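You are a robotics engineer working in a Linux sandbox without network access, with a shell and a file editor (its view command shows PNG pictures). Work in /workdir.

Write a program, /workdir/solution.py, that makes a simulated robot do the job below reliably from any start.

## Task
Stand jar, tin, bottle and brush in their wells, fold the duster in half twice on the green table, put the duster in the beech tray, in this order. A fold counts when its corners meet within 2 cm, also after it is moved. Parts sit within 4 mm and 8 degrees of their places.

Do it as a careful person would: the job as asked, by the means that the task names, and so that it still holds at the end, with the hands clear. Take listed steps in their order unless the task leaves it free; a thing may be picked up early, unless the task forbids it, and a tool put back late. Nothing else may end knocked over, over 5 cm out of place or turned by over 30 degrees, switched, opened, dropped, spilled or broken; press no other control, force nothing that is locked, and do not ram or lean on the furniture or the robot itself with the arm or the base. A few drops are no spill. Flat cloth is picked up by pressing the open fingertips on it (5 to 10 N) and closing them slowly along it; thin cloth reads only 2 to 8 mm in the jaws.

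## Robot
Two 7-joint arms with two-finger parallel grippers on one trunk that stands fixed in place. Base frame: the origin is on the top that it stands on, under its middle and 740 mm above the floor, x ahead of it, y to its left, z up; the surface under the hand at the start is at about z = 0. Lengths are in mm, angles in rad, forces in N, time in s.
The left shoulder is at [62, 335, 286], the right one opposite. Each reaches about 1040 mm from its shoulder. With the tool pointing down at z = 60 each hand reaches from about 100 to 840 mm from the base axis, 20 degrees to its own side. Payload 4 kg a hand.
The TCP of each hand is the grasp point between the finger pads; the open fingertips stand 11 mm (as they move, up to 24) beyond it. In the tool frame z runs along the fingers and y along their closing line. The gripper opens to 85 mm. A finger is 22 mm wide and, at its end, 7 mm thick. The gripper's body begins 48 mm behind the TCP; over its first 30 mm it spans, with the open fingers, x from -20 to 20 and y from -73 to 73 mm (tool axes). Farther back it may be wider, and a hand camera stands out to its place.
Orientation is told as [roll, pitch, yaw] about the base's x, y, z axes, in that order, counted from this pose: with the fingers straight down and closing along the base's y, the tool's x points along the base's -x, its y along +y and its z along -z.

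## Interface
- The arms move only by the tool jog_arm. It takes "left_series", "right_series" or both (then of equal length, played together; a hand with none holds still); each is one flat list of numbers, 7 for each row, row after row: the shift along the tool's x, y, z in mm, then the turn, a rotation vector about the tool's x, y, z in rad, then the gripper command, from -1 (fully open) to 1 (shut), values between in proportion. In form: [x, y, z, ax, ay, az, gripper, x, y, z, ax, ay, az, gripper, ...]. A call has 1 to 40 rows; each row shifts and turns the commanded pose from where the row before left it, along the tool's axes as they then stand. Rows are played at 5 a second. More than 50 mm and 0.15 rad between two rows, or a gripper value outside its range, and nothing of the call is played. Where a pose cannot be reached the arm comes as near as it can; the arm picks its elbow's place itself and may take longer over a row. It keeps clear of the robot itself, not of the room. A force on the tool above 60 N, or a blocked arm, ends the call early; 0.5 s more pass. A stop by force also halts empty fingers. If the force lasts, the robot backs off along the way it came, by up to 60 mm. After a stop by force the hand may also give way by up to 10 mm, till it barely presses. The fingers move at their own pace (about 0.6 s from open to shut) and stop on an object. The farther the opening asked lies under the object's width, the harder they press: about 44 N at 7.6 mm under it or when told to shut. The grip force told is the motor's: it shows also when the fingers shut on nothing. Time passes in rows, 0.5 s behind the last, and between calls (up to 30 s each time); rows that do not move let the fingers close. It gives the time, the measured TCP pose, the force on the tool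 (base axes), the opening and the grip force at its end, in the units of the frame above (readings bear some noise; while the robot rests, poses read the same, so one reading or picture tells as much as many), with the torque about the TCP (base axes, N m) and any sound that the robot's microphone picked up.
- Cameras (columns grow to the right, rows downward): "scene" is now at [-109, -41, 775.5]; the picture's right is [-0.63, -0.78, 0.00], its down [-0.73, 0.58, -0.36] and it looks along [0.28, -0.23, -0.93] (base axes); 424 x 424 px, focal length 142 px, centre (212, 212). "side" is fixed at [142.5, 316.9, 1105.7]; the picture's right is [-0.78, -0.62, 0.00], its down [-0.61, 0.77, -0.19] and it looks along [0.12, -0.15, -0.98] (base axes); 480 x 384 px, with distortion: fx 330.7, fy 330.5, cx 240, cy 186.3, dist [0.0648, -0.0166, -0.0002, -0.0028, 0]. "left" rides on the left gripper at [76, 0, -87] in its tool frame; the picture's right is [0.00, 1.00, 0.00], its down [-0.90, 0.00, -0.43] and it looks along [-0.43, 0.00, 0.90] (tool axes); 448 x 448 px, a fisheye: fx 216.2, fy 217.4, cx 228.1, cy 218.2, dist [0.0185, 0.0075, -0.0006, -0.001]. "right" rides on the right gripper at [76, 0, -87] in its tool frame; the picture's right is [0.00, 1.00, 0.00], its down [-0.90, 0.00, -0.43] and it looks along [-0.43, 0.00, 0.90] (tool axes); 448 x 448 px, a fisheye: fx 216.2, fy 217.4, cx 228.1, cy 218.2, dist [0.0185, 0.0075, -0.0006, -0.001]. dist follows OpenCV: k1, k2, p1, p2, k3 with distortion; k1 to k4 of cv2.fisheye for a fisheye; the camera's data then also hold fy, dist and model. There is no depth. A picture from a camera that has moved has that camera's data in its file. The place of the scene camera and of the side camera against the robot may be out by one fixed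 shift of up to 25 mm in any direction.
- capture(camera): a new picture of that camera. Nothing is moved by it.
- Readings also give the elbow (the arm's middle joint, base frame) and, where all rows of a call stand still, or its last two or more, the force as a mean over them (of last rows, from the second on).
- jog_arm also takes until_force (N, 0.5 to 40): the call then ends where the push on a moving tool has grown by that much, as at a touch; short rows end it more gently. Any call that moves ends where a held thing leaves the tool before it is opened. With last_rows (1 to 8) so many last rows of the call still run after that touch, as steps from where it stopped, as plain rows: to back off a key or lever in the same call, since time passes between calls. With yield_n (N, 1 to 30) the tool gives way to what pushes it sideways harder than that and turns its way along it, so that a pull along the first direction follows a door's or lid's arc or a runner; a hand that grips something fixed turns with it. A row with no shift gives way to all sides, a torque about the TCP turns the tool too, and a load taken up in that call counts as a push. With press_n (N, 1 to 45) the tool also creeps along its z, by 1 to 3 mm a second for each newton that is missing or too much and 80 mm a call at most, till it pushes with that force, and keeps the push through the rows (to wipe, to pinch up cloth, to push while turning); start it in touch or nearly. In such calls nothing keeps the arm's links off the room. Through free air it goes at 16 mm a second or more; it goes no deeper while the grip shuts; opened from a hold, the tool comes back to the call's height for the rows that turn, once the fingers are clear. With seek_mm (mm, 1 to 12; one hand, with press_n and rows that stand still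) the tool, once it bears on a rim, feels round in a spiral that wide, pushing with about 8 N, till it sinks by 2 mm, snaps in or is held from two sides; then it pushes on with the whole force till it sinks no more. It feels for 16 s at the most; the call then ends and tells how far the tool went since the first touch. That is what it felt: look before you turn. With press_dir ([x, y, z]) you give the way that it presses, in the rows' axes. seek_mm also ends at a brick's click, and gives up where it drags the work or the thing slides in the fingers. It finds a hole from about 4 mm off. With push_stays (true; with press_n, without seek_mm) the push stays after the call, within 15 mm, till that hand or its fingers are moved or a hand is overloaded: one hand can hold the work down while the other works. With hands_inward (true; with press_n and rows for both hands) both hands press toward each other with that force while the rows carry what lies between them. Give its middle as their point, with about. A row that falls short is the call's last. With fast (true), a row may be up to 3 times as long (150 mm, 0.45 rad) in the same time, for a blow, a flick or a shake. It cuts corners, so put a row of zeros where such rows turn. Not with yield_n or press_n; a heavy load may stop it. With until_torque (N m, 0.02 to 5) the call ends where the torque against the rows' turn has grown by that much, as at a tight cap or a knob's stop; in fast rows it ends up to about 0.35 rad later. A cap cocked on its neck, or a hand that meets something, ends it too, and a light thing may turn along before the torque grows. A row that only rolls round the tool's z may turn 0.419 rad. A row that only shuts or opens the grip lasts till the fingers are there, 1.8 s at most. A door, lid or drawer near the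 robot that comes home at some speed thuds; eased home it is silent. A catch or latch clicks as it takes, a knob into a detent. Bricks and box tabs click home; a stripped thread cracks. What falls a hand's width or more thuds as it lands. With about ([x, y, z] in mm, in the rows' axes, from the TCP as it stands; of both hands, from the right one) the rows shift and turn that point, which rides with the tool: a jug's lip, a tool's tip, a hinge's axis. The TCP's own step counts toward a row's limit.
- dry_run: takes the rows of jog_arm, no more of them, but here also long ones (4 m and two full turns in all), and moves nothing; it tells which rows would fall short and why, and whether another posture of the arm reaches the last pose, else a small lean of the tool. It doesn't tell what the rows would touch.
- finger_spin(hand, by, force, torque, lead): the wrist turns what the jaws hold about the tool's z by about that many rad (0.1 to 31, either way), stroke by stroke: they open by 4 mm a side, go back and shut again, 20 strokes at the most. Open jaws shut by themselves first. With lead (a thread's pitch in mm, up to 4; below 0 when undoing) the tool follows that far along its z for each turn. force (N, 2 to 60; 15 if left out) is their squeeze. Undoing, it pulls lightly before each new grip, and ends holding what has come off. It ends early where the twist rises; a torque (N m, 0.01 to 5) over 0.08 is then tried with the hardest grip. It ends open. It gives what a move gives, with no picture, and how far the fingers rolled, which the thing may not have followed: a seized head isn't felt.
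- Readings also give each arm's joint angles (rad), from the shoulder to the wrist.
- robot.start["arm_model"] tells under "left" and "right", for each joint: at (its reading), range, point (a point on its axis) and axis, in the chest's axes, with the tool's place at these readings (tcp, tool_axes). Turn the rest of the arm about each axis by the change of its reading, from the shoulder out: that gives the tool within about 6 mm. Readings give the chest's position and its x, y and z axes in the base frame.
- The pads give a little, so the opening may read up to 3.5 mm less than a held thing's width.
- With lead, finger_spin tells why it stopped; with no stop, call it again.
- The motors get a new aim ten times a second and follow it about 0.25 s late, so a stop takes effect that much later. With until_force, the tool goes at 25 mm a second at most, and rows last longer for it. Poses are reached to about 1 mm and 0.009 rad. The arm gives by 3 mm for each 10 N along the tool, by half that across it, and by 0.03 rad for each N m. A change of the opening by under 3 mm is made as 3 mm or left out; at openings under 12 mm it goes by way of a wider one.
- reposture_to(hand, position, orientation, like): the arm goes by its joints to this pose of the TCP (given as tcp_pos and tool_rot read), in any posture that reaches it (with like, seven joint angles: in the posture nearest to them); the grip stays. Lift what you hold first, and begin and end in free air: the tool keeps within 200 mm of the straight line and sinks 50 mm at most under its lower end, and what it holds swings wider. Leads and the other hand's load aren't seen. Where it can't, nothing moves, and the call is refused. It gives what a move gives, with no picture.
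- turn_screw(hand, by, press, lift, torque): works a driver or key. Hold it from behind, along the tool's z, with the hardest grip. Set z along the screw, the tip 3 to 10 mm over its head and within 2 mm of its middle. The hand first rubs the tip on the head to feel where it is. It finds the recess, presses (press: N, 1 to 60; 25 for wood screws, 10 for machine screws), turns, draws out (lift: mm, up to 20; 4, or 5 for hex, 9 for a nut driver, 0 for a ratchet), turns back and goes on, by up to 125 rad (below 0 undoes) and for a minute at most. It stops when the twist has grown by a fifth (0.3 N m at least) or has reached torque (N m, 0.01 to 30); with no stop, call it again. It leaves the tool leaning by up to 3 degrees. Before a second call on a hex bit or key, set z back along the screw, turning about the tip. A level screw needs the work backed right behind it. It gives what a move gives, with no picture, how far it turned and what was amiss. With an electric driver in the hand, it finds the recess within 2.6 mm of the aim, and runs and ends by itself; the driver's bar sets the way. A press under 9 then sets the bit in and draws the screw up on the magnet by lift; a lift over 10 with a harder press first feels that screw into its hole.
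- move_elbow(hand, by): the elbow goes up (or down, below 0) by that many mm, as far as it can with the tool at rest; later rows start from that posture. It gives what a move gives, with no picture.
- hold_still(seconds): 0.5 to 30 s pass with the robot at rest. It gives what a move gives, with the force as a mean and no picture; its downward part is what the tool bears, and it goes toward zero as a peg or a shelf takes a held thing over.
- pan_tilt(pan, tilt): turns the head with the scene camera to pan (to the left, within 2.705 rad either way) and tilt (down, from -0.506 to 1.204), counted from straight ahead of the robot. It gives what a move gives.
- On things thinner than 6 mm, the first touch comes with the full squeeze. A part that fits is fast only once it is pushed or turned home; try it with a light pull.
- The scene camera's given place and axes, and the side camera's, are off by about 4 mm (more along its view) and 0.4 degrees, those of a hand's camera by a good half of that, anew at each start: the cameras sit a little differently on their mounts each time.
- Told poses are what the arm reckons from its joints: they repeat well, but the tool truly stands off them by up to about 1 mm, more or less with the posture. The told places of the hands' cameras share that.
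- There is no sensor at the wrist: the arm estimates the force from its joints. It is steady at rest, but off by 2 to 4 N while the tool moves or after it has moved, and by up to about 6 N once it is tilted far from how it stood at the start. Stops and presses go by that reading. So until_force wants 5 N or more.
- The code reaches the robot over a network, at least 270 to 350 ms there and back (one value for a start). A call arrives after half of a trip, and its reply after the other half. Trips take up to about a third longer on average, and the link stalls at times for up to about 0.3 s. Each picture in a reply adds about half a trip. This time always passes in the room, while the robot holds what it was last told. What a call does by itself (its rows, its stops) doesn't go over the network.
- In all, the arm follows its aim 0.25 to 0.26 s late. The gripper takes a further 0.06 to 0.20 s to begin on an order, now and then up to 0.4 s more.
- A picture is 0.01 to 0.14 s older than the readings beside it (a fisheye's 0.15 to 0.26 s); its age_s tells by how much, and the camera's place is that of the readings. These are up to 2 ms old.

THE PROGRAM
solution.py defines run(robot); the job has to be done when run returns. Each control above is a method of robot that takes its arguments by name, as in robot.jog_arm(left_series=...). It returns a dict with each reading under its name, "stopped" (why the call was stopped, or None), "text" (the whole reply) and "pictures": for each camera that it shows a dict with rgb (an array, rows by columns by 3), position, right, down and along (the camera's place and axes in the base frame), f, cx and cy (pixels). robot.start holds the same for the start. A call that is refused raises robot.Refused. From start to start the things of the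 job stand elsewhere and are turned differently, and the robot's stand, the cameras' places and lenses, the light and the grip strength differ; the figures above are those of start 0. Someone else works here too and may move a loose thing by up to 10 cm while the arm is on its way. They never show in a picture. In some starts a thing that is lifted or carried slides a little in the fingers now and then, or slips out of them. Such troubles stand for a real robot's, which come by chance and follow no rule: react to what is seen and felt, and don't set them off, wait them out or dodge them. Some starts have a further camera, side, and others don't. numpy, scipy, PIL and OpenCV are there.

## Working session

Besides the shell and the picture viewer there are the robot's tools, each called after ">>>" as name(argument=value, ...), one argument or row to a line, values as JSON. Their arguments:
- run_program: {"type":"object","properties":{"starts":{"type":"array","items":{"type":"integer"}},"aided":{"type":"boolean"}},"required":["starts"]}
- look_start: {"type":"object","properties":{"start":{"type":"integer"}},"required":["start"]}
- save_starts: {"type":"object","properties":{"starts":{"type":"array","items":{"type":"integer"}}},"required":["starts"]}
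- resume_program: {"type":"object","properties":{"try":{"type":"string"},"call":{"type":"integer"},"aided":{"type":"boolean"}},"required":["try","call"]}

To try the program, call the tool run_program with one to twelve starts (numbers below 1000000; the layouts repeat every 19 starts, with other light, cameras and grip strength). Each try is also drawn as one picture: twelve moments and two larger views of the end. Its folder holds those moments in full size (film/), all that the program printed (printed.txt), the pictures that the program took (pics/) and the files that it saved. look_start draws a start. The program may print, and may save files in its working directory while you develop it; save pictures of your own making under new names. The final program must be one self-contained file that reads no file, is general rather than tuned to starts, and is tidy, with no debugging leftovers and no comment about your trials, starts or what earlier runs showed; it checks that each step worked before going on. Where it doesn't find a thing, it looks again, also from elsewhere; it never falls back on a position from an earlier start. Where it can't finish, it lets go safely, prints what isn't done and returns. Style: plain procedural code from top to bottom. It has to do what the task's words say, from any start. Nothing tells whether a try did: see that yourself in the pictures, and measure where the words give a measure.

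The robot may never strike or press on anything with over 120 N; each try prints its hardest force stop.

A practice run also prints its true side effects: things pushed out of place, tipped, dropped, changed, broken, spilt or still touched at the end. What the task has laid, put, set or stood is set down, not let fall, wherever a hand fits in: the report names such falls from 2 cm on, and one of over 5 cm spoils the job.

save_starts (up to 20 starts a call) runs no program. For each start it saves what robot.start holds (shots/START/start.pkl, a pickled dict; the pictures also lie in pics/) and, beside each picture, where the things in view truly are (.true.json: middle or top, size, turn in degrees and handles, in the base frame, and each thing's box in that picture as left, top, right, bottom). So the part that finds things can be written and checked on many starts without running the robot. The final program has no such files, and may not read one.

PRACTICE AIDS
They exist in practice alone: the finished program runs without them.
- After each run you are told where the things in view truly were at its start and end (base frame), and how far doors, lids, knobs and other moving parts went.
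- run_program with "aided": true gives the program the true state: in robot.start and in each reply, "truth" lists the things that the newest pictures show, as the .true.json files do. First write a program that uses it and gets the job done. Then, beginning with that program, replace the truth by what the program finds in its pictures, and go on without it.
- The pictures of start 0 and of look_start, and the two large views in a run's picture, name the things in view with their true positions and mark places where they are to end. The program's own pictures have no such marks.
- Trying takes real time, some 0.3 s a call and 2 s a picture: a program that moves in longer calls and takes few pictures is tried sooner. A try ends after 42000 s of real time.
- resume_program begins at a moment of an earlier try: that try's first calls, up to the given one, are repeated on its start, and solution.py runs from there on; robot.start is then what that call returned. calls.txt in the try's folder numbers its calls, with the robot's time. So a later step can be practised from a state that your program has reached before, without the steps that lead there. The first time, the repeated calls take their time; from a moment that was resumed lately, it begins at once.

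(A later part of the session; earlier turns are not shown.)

View /workdir/out/t.png

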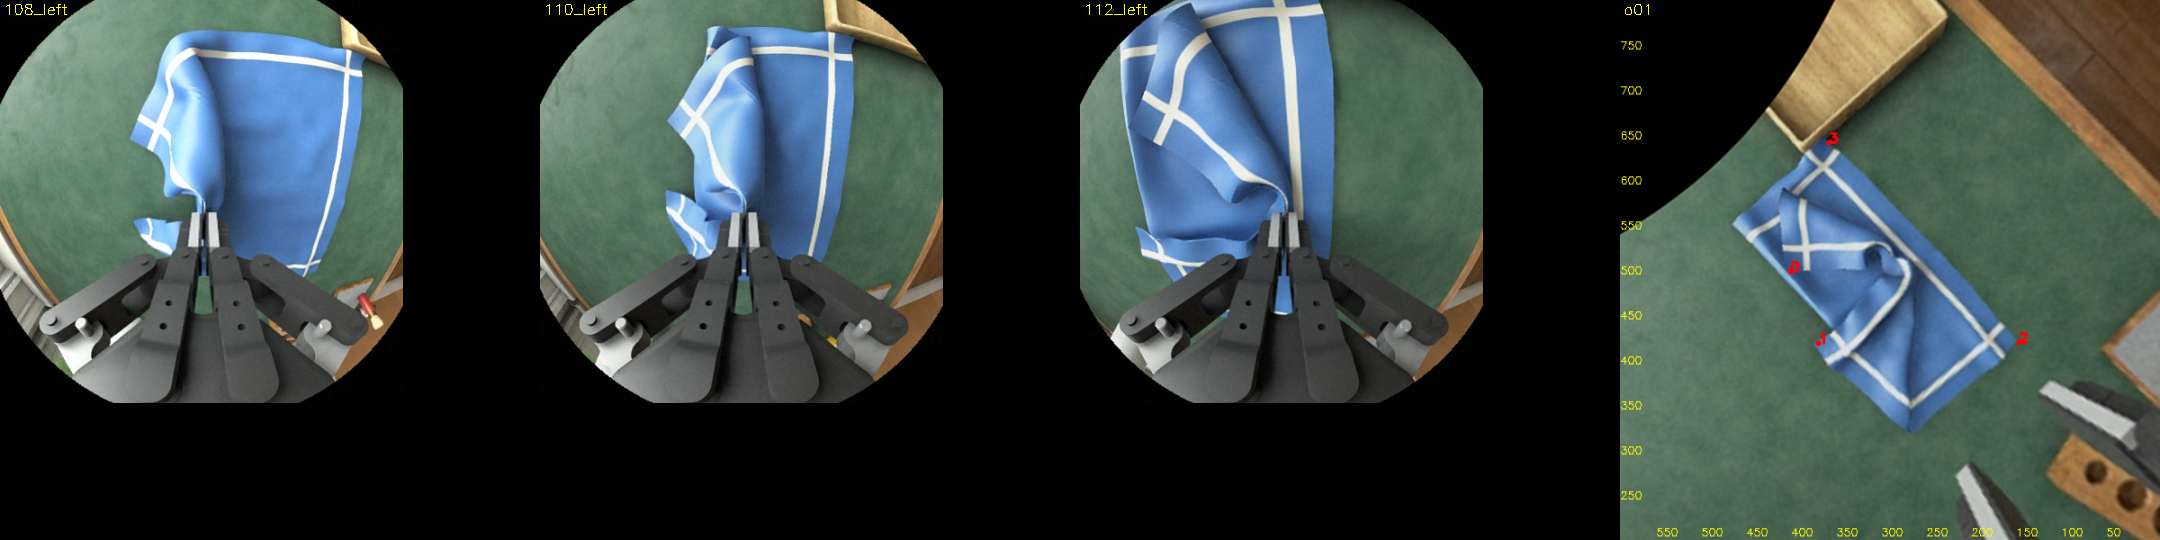

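```bash
cd /workdir && ls && ls dev runs && cat dev/base.py
```

```text
dev
out
pics
runs
shots
solution.py
start0
dev:
base.py
e1.py
e10.py
e2.py
e3.py
e4.py
e5.py
e6.py
e7.py
e8.py
e9.py
last.sh
layouts.py
mont.py
sites.py
summ.py
tile.py

runs:
002_start1
003_start1
004_start9
005_start9
006_start9
007_start9
008_start9
009_start9
010_start9
011_start9
012_start9
import math, time, pickle
import numpy as np, cv2
from scipy.spatial.transform import Rotation as Rot, Slerp

R0=np.diag([-1.,1.,-1.])
S={}
def rot_of(rpy): return Rot.from_euler('xyz',rpy).as_matrix()@R0
def rpy_of(R): return Rot.from_matrix(R@R0).as_euler('xyz')
def down(yaw): return rot_of([0,0,yaw])
def init(robot):
    S['robot']=robot; S['r']=robot.start
    S['grip']={h:(-1. if robot.start.get(h+'_opening',85)>80 else 1.) for h in('left','right')}
    S['cmd']={}; S['n']=0; S['t0']=time.time()
def call(name,**k):
    t=time.time()
    r=getattr(S['robot'],name)(**k)
    if 'left_tcp_pos' in r: S['r']=r
    S['n']+=1
    if S.get('v') or r.get('stopped'): print(f"[{S['n']}] {name} wall {time.time()-t:.1f} t={r.get('time_s')} stopped={r.get('stopped')}")
    return r
def meas(h):
    r=S['r']; return np.array(r[h+'_tcp_pos'],float),rot_of(r[h+'_tool_rot'])
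def pose(h):
    return S['cmd'].get(h) or meas(h)
def rows_for(h,poses,grips):
    p,R=pose(h); out=[]
    for (q,Q),g in zip(poses,grips):
        out+=list(R.T@(q-p))+list(Rot.from_matrix(R.T@Q).as_rotvec())+[g]
        p,R=q,Q
    return [float(v) for v in out]
def interp(p,R,q,Q,n):
    w=Rot.from_matrix(Q@R.T).as_rotvec()
    return [(p+(q-p)*k/n,Rot.from_rotvec(w*k/n).as_matrix()@R) for k in range(1,n+1)]
def nsteps(p,R,q,Q,step,turn=0.14):
    return max(1,math.ceil(np.linalg.norm(q-p)/step),math.ceil(Rot.from_matrix(Q@R.T).magnitude()/turn))
def play(paths,grips=None,**k):
    n=len(next(iter(paths.values()))); r=None
    for a in range(0,n,40):
        arg={}
        for h,P in paths.items():
            g=grips[h][a:a+40] if grips and h in grips else [S['grip'][h]]*len(P[a:a+40])
            arg[h+'_series']=rows_for(h,P[a:a+40],g); S['grip'][h]=g[-1]
        r=call('jog_arm',**arg,**k)
        for h,P in paths.items():
            S['cmd'][h]=P[a:a+40][-1]
            if r['stopped'] or np.linalg.norm(meas(h)[0]-pose(h)[0])>10:
                print('   RESYNC',h,pose(h)[0]-meas(h)[0],[l for l in r['text'].split('\n') if not l.startswith(('left_','right_','chest','head','time'))]); S['cmd'].pop(h)
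        if r['stopped']: break
    return r
def move(h,q,Q=None,step=45,grip=None,**k):
    p,R=pose(h); q=np.array(q,float); Q=R if Q is None else Q
    if grip is not None: S['grip'][h]=grip
    return play({h:interp(p,R,q,Q,nsteps(p,R,q,Q,step))},**k)
def move2(tl,tr,step=45,**k):
    T={'left':tl,'right':tr}; P={}
    n=max(nsteps(*pose(h),np.array(T[h][0],float),T[h][1],step) for h in T)
    return play({h:interp(*pose(h),np.array(T[h][0],float),T[h][1],n) for h in T},**k)
def grip(h,g,n=1,**k):
    g0=S['grip'][h]
    return play({h:[pose(h)]*n},{h:[g0+(g-g0)*(i+1)/n for i in range(n)]},**k)
def snap(cam,tag=None):
    r=call('capture',camera=cam)
    p=r['pictures'][cam]
    if tag: pickle.dump((p,r.get('truth'),{k:v for k,v in S['r'].items() if k!='pictures'}),open(f'{tag}.pkl','wb'))
    return p
def truth(name,r=None):
    r=r or S['r']
    T=r['truth']; T=T['things'] if isinstance(T,dict) else T
    for t in T:
        if t['name']==name and 'centre' in t: return t
def show(h):
    r=S['r']; print('   ',h,np.round(pose(h)[0],1),r[h+'_tcp_pos'],r[h+'_tool_rot'],'F',r[h+'_contact_force'],'open',r[h+'_opening'],'ff',r[h+'_finger_force'],r[h+'_joint angles'])

# ---- ideal arm model
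BASE={'left':np.array([60.,330.,286.]),'right':np.array([60.,-330.,286.])}
L1,L2,L3=420.8,314.3,309.5
def Rz(a): c,s=math.cos(a),math.sin(a); return np.array([[c,-s,0],[s,c,0],[0,0,1.]])
def Ry(a): c,s=math.cos(a),math.sin(a); return np.array([[c,0,s],[0,1.,0],[-s,0,c]])
def wrap(a): return (a+np.pi)%(2*np.pi)-np.pi
def unit(v): v=np.array(v,float); return v/np.linalg.norm(v)
def ik(h,p,R):
    w=p-L3*R[:,2]-BASE[h]; d=np.linalg.norm(w); b=math.atan2(w[1],w[0])
    d=min(max(d,150),L1+L2-.1)
    q4=math.acos((d*d-L1*L1-L2*L2)/(2*L1*L2))
    q2=math.atan2(math.hypot(w[0],w[1]),w[2])-math.acos((L1*L1+d*d-L2*L2)/(2*L1*d))
    M=(Rz(b)@Ry(q2+q4)).T@R@Rz(np.pi)
    q6=math.acos(np.clip(M[2,2],-1,1)); a5=math.atan2(M[1,2],M[0,2]); a7=math.atan2(M[2,1],-M[2,0])
    if abs(a5)>np.pi/2: a5,q6,a7=wrap(a5+np.pi),-q6,wrap(a7+np.pi)
    s=1 if h=='left' else -1
    return np.array([-s*b,q2,0,q4,s*a5,q6,s*a7]),np.linalg.norm(w)
def polar(h,p,R):
    v=p[:2]-BASE[h][:2]; b=math.atan2(v[1],v[0])
    M=Rz(-b)@R; z=M[:,2]
    ax=np.cross([0,0,-1.],z); n=np.linalg.norm(ax); lean=ax/n*math.atan2(n,-z[2]) if n>1e-9 else np.zeros(3)
    N=Rot.from_rotvec(-lean).as_matrix()@M
    return np.array([b,np.linalg.norm(v),p[2],lean[0],lean[1],math.atan2(N[1,0],N[0,0])])
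def unpolar(h,c):
    p=np.array([BASE[h][0]+c[1]*math.cos(c[0]),BASE[h][1]+c[1]*math.sin(c[0]),c[2]])
    return p,Rz(c[0])@Rot.from_rotvec([c[3],c[4],0]).as_matrix()@Rz(c[5]+np.pi)@R0
def arc(h,A,B,n=None,step=45):
    a,b=polar(h,*A),polar(h,*B)
    if n is None:
        P=[unpolar(h,a+(b-a)*k/20) for k in range(21)]
        n=max(1,math.ceil(20*max(max(np.linalg.norm(u[0]-v[0])/step,Rot.from_matrix(u[1]@v[1].T).magnitude()/0.14) for u,v in zip(P,P[1:]))))
    return [unpolar(h,a+(b-a)*k/n) for k in range(1,n+1)]
def travel(h,p,R,step=45,grip=None,**k):
    if grip is not None: S['grip'][h]=grip
    r=play({h:arc(h,pose(h),(np.array(p,float),R),step=step)},**k)
    e=np.linalg.norm(meas(h)[0]-p)
    if e>3: print('   SHORT',h,e); show(h)
    return r
def hand(h,p,close,lean=None,flip=False):
    """tool closing along horizontal angle `close`, leaning about the closing axis to keep the wrist in reach"""
    p=np.array(p,float); best=None
    for c in(close,close+np.pi):
        for t in ([lean] if lean is not None else np.arange(-0.8,0.81,0.05)):
            R=Rz(c-np.pi/2)@Ry(t if c==close else -t)@R0
            q,d=ik(h,p,R)
            cost=abs(t)+max(0,290-d)*.05+max(0,d-690)*.05+max(0,abs(polar(h,p,R)[5])-2.4)*5+.05*abs(polar(h,p,R)[5])
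            if best is None or cost<best[0]: best=(cost,R)
    return best[1]
def settle(h,p,R):
    q,_=ik(h,np.array(p,float),R); S['cmd'].pop(h,None)
    return call('reposture_to',hand=h,position=[float(v) for v in p],orientation=[float(v) for v in rpy_of(R)],like=[float(v) for v in q])
def gcmd(w): return float(np.clip(1-2*w/85,-1,1))
def tip(w): return 24.-13*(w/85.)**2.3
def looking(pos,target,up=(0,0,1)):
    """tool pose whose camera stands at pos and looks at target; picture's up is `up`"""
    a=unit(np.array(target,float)-pos); r=unit(np.cross(a,up)); d=np.cross(a,r)
    C=np.array([[0,1,0],[-.9024,0,-.4308],[-.4308,0,.9024]]).T
    R=np.stack([r,d,a],1)@C.T
    R=Rot.from_matrix(R).as_matrix()
    return np.array(pos,float)-R@[76,0,-87],R
def overhead(h,c,z=330):
    best=None
    for sp in np.arange(-2.4,2.41,0.4):
      for t in np.arange(-0.5,0.51,0.1):
        v=np.array(c[:2])-BASE[h][:2]; b=math.atan2(v[1],v[0])
        R=Rz(b)@Ry(t)@Rz(sp+np.pi)@R0
        cam=R@[76,0,-87]; p=np.array([c[0]-cam[0],c[1]-cam[1],z])
        q,d=ik(h,p,R)
        cost=abs(t)+max(0,300-d)*.05+max(0,d-700)*.05+.03*abs(polar(h,p,R)[5]-polar(h,*pose(h))[5])+max(0,abs(polar(h,p,R)[5])-2.5)*5
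        if best is None or cost<best[0]: best=(cost,p,R)
    return best[1:]
def corners(): return np.array(truth('duster')['own_corners'])
def cloth():
    d=truth('duster'); print('   cloth',d['own_corners'],d['lies_open'],d['top_z'])
def pinch(h,xy,close,w=40,depth=2.,z=0.,lean=None,W=None):
    R=hand(h,[xy[0],xy[1],20],close,lean); zt=R[:,2]; P=np.array([xy[0],xy[1],z+11*abs(R[2,0])])
    travel(h,P-zt*tip(w)+[0,0,70],R,grip=gcmd(w))
    p=P-zt*tip(w)
    play({h:interp(*pose(h),p+[0,0,8],R,2)+interp(p+[0,0,8],R,p-[0,0,depth],R,2)}); show(h)
    W=W or [w*.66,w*.35,0]
    play({h:[(P-zt*tip(v)+[0,0,-depth],R) for v in W]},{h:[gcmd(v) for v in W]}); show(h)
    return R
def look(h='left',z=260,tag=None):
    travel(h,*overhead(h,truth('duster')['centre'],z)); p=snap(h,tag); cloth(); return p
def tipmove(h,xy,z,R=None,step=30):
    R=pose(h)[1] if R is None else R
    return move(h,np.array([xy[0],xy[1],z])-R[:,2]*24,R,step=step)
def release(h,w=30,up=60):
    p,R=pose(h)
    play({h:[(p,R),(p+[0,0,up/2],R),(p+[0,0,up],R)]},{h:[gcmd(w)]*3})
def resume(robot):
    init(robot); r=call('hold_still',seconds=0.5)
    S['grip']={h:(1. if r[h+'_opening']<9 else gcmd(r[h+'_opening'])) for h in('left','right')}

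def project(cam,P):
    v=np.asarray(P,float)-cam['position']; x,y,z=v@cam['right'],v@cam['down'],v@cam['along']
    if cam.get('model')=='fisheye':
        r=np.hypot(x,y)+1e-9; t=np.arctan2(r,z); k=cam['dist']; t2=t*t
        d=t*(1+t2*(k[0]+t2*(k[1]+t2*(k[2]+t2*k[3]))))/r
        return np.stack([cam['f']*x*d+cam['cx'],cam['fy']*y*d+cam['cy']],-1)
    return np.stack([cam['f']*x/z+cam['cx'],cam.get('fy',cam['f'])*y/z+cam['cy']],-1)
def ortho(cam,c,half=300,res=1.,z=0.):
    g=np.arange(half,-half,-res); X,Y=np.meshgrid(g+c[0],g+c[1],indexing='ij')
    uv=project(cam,np.stack([X,Y,X*0+z],-1)).astype(np.float32)
    return cv2.remap(cam['rgb'],uv[...,0],uv[...,1],cv2.INTER_CUBIC)
def save_ortho(cam,name):
    t=truth('duster'); c=np.round(np.array(t['centre'][:2])/50)*50; im=ortho(cam,c)[:,:,::-1].copy()
    for k,q in enumerate(t['own_corners']):
        u=(int(300-(q[1]-c[1])),int(300-(q[0]-c[0]))); cv2.circle(im,u,3,(0,0,255),-1); cv2.putText(im,str(k),u,0,.5,(0,0,255),2)
    for k in range(-250,251,50):
        cv2.putText(im,str(int(c[0]+k)),(0,304-k),0,.4,(0,255,255),1); cv2.putText(im,str(int(c[1]+k)),(290-k,595),0,.4,(0,255,255),1)
    cv2.imwrite(name+'.png',im)
def look(h='left',z=280,tag=None):
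    travel(h,*overhead(h,truth('duster')['centre'],z)); p=snap(h,tag); cloth(); S['k']=S.get('k',0)+1; save_ortho(p,f"o{S['k']:02d}"); return p

def leaned(h,P,yaw,lo=290,hi=690,ext=24):
    """pose with fingertips at P, upright yaw `yaw`, leaning radially no more than reach needs"""
    P=np.array(P,float); v=P[:2]-BASE[h][:2]; b=math.atan2(v[1],v[0]); r=np.linalg.norm(v); dz=P[2]-286; L=L3+ext
    ts=np.linspace(-1.2,1.4,261); d=np.hypot(r-L*np.sin(ts),dz+L*np.cos(ts))
    t=ts[np.argmin(np.abs(ts)+np.maximum(0,lo-d)+np.maximum(0,d-hi))]
    R=Rz(b)@Ry(-t)@Rz(yaw-b)@R0
    return P-R[:,2]*ext,R
def tips(h): p,R=pose(h); return p+24*R[:,2]
def yaw_of(h): c=polar(h,*pose(h)); return c[0]+c[5]+np.pi
def carry(T,step=30,**k):
    """T: hand -> list of fingertip way points (x,y,z[,yaw])"""
    paths={h:[] for h in T}; cur={h:np.append(tips(h),yaw_of(h)) for h in T}; last={h:pose(h) for h in T}
    for i in range(len(next(iter(T.values())))):
        nx={h:np.append(T[h][i],cur[h][3])[:4] for h in T}
        for h in T: nx[h][3]=cur[h][3]+wrap(nx[h][3]-cur[h][3])
        n=max(max(1,math.ceil(np.linalg.norm((nx[h]-cur[h])[:3])/step),math.ceil(abs(nx[h][3]-cur[h][3])/.12)) for h in T)
        for j in range(1,n+1):
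            G={}
            for h in T: w=cur[h]+(nx[h]-cur[h])*j/n; G[h]=leaned(h,w[:3],w[3])
            m=max(nsteps(*last[h],*G[h],48) for h in T)
            for h in T: paths[h]+=interp(*last[h],*G[h],m); last[h]=G[h]
        cur=nx
    return play(paths,**k)
def pinch(h,xy,close,w=40,depth=0.,z=0.,lean=None,bias=(0,0),n=3):
    R=hand(h,[xy[0],xy[1],20],close,lean); zt=R[:,2]; P=np.array([xy[0],xy[1],z])+R[:,0]*11*np.sign(R[2,0])*min(1,abs(R[2,0])*8)
    travel(h,P-zt*tip(w)+[0,0,70],R,grip=gcmd(w))
    p=P-zt*tip(w); B=np.array([bias[0],bias[1],0.])
    play({h:interp(*pose(h),p+[0,0,10],R,2)+interp(p+[0,0,10],R,p-[0,0,depth],R,2)}); show(h)
    W=[w*.7,w*.4,0,0]
    r=play({h:[(P-zt*tip(v)+[0,0,-depth]+B*(1-v/w),R) for v in W]},{h:[gcmd(v) for v in W]}); show(h)
    print([l for l in r['text'].split('\n') if not l.startswith(('left_','right_','chest','head'))])
    return R
Z=np.array([0,0,1.])
def flat(p): return np.array([p[0],p[1],0.])
def ang(v): return math.atan2(v[1],v[0])
def letgo(hs,w=30,up=70):
    P={h:pose(h) for h in hs}
    play({h:[P[h]]+[(P[h][0]+Z*z,P[h][1]) for z in(2,up/3,up*2/3,up)] for h in hs},{h:[gcmd(w)]*5 for h in hs})
def gaps():
    C=corners(); print('   gaps',{f'{i}{j}':round(float(np.linalg.norm(C[i]-C[j]))) for i in range(4) for j in range(i)})
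```

```bash
cd /workdir && cat dev/e10.py && cat dev/layouts.py && cat dev/tile.py && cat dev/last.sh && cat shots/0/pics/000_side.true.json | head -150
```

```text
def run(robot):
    resume(robot)
    snap('left'); C=corners()
    e=unit(flat(C[1]-C[2])); n=np.array([e[1],-e[0],0]); print(n)
    pinch('left',(C[1]-e*22+n*24)[:2],ang(n),w=36,bias=n[:2]*16); cloth(); C=corners()
    pinch('right',(C[2]+e*22+n*24)[:2],ang(n),w=36,bias=n[:2]*16); cloth()
    t={h:flat(tips(h)) for h in BASE}
    carry({h:[t[h]+Z*10,t[h]-n*50+Z*10] for h in t}); cloth(); C=corners()
    t={h:flat(tips(h)) for h in BASE}
    g={'left':flat(C[0])-e*22-n*30,'right':flat(C[3])+e*22-n*30}
    carry({h:[t[h]+(g[h]-t[h])*s+Z*z for s,z in((.15,65),(.4,105),(.6,105),(.85,60))] for h in t},step=25); cloth(); snap('left'); snap('right')
    carry({h:[g[h]+Z*14] for h in t},step=15); cloth(); snap('left'); snap('right'); print(g)
    letgo(list(BASE)); cloth(); gaps()
    travel('right',[300,-60,330],down(np.pi))
    look(z=220)
import pickle,json,glob,sys,numpy as np,cv2
def load(i):
    T={}
    for f in glob.glob(f'/workdir/shots/{i}/pics/*.true.json'):
        for t in json.load(open(f))['things']:
            T[t['name']+('' if 'centre' in t else '_top')]=t
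    return T
def rect(c,s,yaw):
    a=np.radians(yaw); u=np.array([np.cos(a),np.sin(a)]); v=np.array([-u[1],u[0]]); c=np.array(c[:2])
    return np.array([c+u*s[0]/2*i+v*s[1]/2*j for i,j in((1,1),(1,-1),(-1,-1),(-1,1))])
if __name__=='__main__':
    ims=[]
    for i in range(19):
        T=load(i); k=0.28
        tb=T['green table_top']; a=np.radians(tb['yaw']); u=np.array([np.cos(a),np.sin(a)]); v=np.array([u[1],-u[0]]); c=np.array(tb['top'][:2])
        im=np.full((260,440,3),255,np.uint8)
        P=lambda p:np.int32(np.round(np.stack([220-(np.array(p)[...,:2]-c)@u*k,130-(np.array(p)[...,:2]-c)@v*k],-1)))
        cv2.fillPoly(im,[P(rect(tb['top'],tb['size'],tb['yaw']))],(170,220,170))
        for n in('beech tray_top','oak holder','polish board'):
            t=T[n]; cv2.fillPoly(im,[P(rect(t.get('centre',t.get('top')),t['size'],t['yaw']))],(60,120,180))
        for n in('beeswax jar','polish tin','oil bottle','stubby brush'):
            t=T[n]; cv2.circle(im,tuple(P(t['centre']).tolist()),int(t['size'][0]/2*k),(0,0,0) if t['tilt']==0 else (0,0,255),-1)
        cv2.fillPoly(im,[P(np.array(T['duster']['corners']))],(220,100,0))
        for s,col in(((60,330),(255,0,0)),((60,-330),(0,0,255))):
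            for r in(45,245,730): cv2.circle(im,tuple(P(s).tolist()),int(r*k),col,1)
        cv2.circle(im,tuple(P((-100,0)).tolist()),int(50*k),(90,90,90),-1)
        cv2.putText(im,str(i),(2,16),0,0.6,(0,0,0),2)
        ims.append(im)
        print(i,'robot',np.round([(-c)@u,(-c)@v]),*[ (n[:8],np.round([(np.array(T[n].get('centre',T[n].get('top'))[:2])-c)@w for w in(u,v)]).astype(int).tolist()) for n in('beech tray_top','oak holder','polish board','duster')])
    ims.append(ims[0]*0)
    cv2.imwrite('out/lay.png',np.vstack([np.hstack(ims[k:k+4]) for k in range(0,20,4)]))
import sys,cv2,numpy as np
out=sys.argv[1]; n=int(sys.argv[2]); sc=float(sys.argv[3]); fs=sys.argv[4:]
ims=[]
for f in fs:
    im=cv2.imread(f); im=cv2.resize(im,None,fx=sc,fy=sc,interpolation=cv2.INTER_CUBIC if sc>1 else cv2.INTER_AREA)
    cv2.putText(im,f.split('/')[-1][:-4],(3,14),0,0.5,(0,255,255),1); ims.append(im)
H=max(i.shape[0] for i in ims); W=max(i.shape[1] for i in ims)
ims=[cv2.copyMakeBorder(i,0,H-i.shape[0],0,W-i.shape[1],0) for i in ims]
while len(ims)%n: ims.append(ims[0]*0)
cv2.imwrite(out,np.vstack([np.hstack(ims[k:k+n]) for k in range(0,len(ims),n)]))
cd /workdir; date; d=$(ls -d runs/* | tail -n 1); cat $d/printed.txt | cut -c1-200 | tail -n ${3:-0}; python3 dev/tile.py out/t.png ${1:-3} ${2:-1} $(ls $d/o*.png| tail -n 20)
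{"time_s": 0.0, "things": [{"name": "oak holder", "centre": [177.0, 73.0, 14.0], "size": [205.0, 68.0, 28.0], "yaw": -39.0, "tilt": 0, "foot_top_z": [0.0, 28.0], "box": [263, 153, 298, 217]}, {"name": "beeswax jar", "centre": [340.0, -3.0, 27.0], "size": [46.0, 46.0, 54.0], "yaw": 108.0, "tilt": 0, "foot_top_z": [0.0, 54.0], "box": [252, 128, 263, 143]}, {"name": "polish tin", "centre": [149.0, -131.0, 43.0], "size": [38.0, 38.0, 69.0], "yaw": -45.0, "tilt": 0, "foot_top_z": [8.0, 77.0], "box": [316, 133, 333, 150]}, {"name": "oil bottle", "centre": [254.0, -228.0, 15.0], "size": [30.0, 30.0, 84.0], "yaw": -135.0, "tilt": 90, "foot_top_z": [-3.0, 32.0], "box": [310, 92, 321, 118]}, {"name": "stubby brush", "centre": [270.0, -52.0, 53.0], "size": [24.0, 24.0, 90.0], "yaw": 97.0, "tilt": 0, "foot_top_z": [8.0, 98.0], "box": [277, 129, 287, 144]}, {"name": "duster", "centre": [434.0, 460.0, 25.0], "corners": [[527.0, 482.0, 1.0], [470.0, 556.0, 4.0], [360.0, 450.0, 15.0], [381.0, 369.0, 7.0]], "top_z": 74.0, "own_corners": [[389.0, 485.0, 1.0], [495.0, 543.0, 7.0], [527.0, 482.0, 1.0], [379.0, 440.0, 1.0]], "lies_open": 0.17, "box": [113, 211, 176, 246]}, {"name": "green table", "top": [88.0, 138.0, 0.0], "size": [1400.0, 800.0], "yaw": 45.0}, {"name": "beech tray", "top": [647.0, 341.0, 4.0], "size": [195.0, 195.0], "yaw": 63.0}, {"name": "beech tray", "centre": [647.0, 341.0, 13.0], "size": [205.0, 205.0, 26.0], "yaw": 63.0, "tilt": 0, "foot_top_z": [0.0, 26.0], "box": [79, 121, 161, 190]}, {"name": "polish board", "centre": [230.0, -117.0, 4.0], "size": [210.0, 100.0, 8.0], "yaw": 45.0, "tilt": 0, "foot_top_z": [0.0, 8.0], "box": [269, 117, 333, 151]}]}
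```

```bash
cd /workdir && python3 dev/layouts.py && ls start0 start0/pics pics | head -40
```

```text
0 robot [-160.   35.] ('beech tr', [539, 252]) ('oak hold', [17, 109]) ('polish b', [-80, 281]) ('duster', [472, 17])
1 robot [ 190. -215.] ('beech tr', [490, 248]) ('oak hold', [-82, 111]) ('polish b', [-82, 264]) ('duster', [563, 50])
2 robot [-110. -165.] ('beech tr', [423, 261]) ('oak hold', [-50, 95]) ('polish b', [-80, 280]) ('duster', [489, -14])
3 robot [-210. -115.] ('beech tr', [509, 260]) ('oak hold', [-38, 108]) ('polish b', [-80, 280]) ('duster', [517, 57])
4 robot [-160.  -65.] ('beech tr', [541, 261]) ('oak hold', [-189, 122]) ('polish b', [-80, 280]) ('duster', [508, 48])
5 robot [-210. -165.] ('beech tr', [504, 225]) ('oak hold', [-113, 107]) ('polish b', [-85, 276]) ('duster', [508, 52])
6 robot [ -10. -215.] ('beech tr', [585, 224]) ('oak hold', [-2, 91]) ('polish b', [-80, 266]) ('duster', [541, -6])
7 robot [-110.  -15.] ('beech tr', [445, 265]) ('oak hold', [18, 94]) ('polish b', [-86, 274]) ('duster', [577, 47])
8 robot [-210. -115.] ('beech tr', [578, 247]) ('oak hold', [-40, 88]) ('polish b', [-80, 280]) ('duster', [515, 21])
9 robot [-310.  -15.] ('beech tr', [477, 238]) ('oak hold', [-124, 146]) ('polish b', [-81, 280]) ('duster', [566, 13])
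10 robot [-210. -165.] ('beech tr', [482, 260]) ('oak hold', [-57, 128]) ('polish b', [-71, 279]) ('duster', [460, 25])
11 robot [-260. -115.] ('beech tr', [535, 284]) ('oak hold', [-113, 87]) ('polish b', [-76, 274]) ('duster', [515, 25])
12 robot [-210. -115.] ('beech tr', [537, 271]) ('oak hold', [-78, 118]) ('polish b', [-61, 265]) ('duster', [538, -23])
13 robot [-160.  -65.] ('beech tr', [448, 266]) ('oak hold', [-127, 110]) ('polish b', [-80, 280]) ('duster', [553, 41])
14 robot [-210.  -15.] ('beech tr', [510, 248]) ('oak hold', [-146, 96]) ('polish b', [-80, 280]) ('duster', [555, -21])
15 robot [-160.   35.] ('beech tr', [503, 273]) ('oak hold', [-23, 88]) ('polish b', [-81, 283]) ('duster', [532, 60])
16 robot [-260.  -15.] ('beech tr', [547, 273]) ('oak hold', [21, 162]) ('polish b', [-82, 277]) ('duster', [585, 1])
17 robot [-260. -165.] ('beech tr', [500, 245]) ('oak hold', [-91, 113]) ('polish b', [-83, 284]) ('duster', [511, -25])
18 robot [-160. -165.] ('beech tr', [531, 243]) ('oak hold', [-90, 111]) ('polish b', [-76, 271]) ('duster', [563, 35])
pics:

start0:
pics

start0/pics:
000_left.json
000_left.png
000_right.json
000_right.png
000_scene.json
000_scene.png
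000_side.json
000_side.png
```

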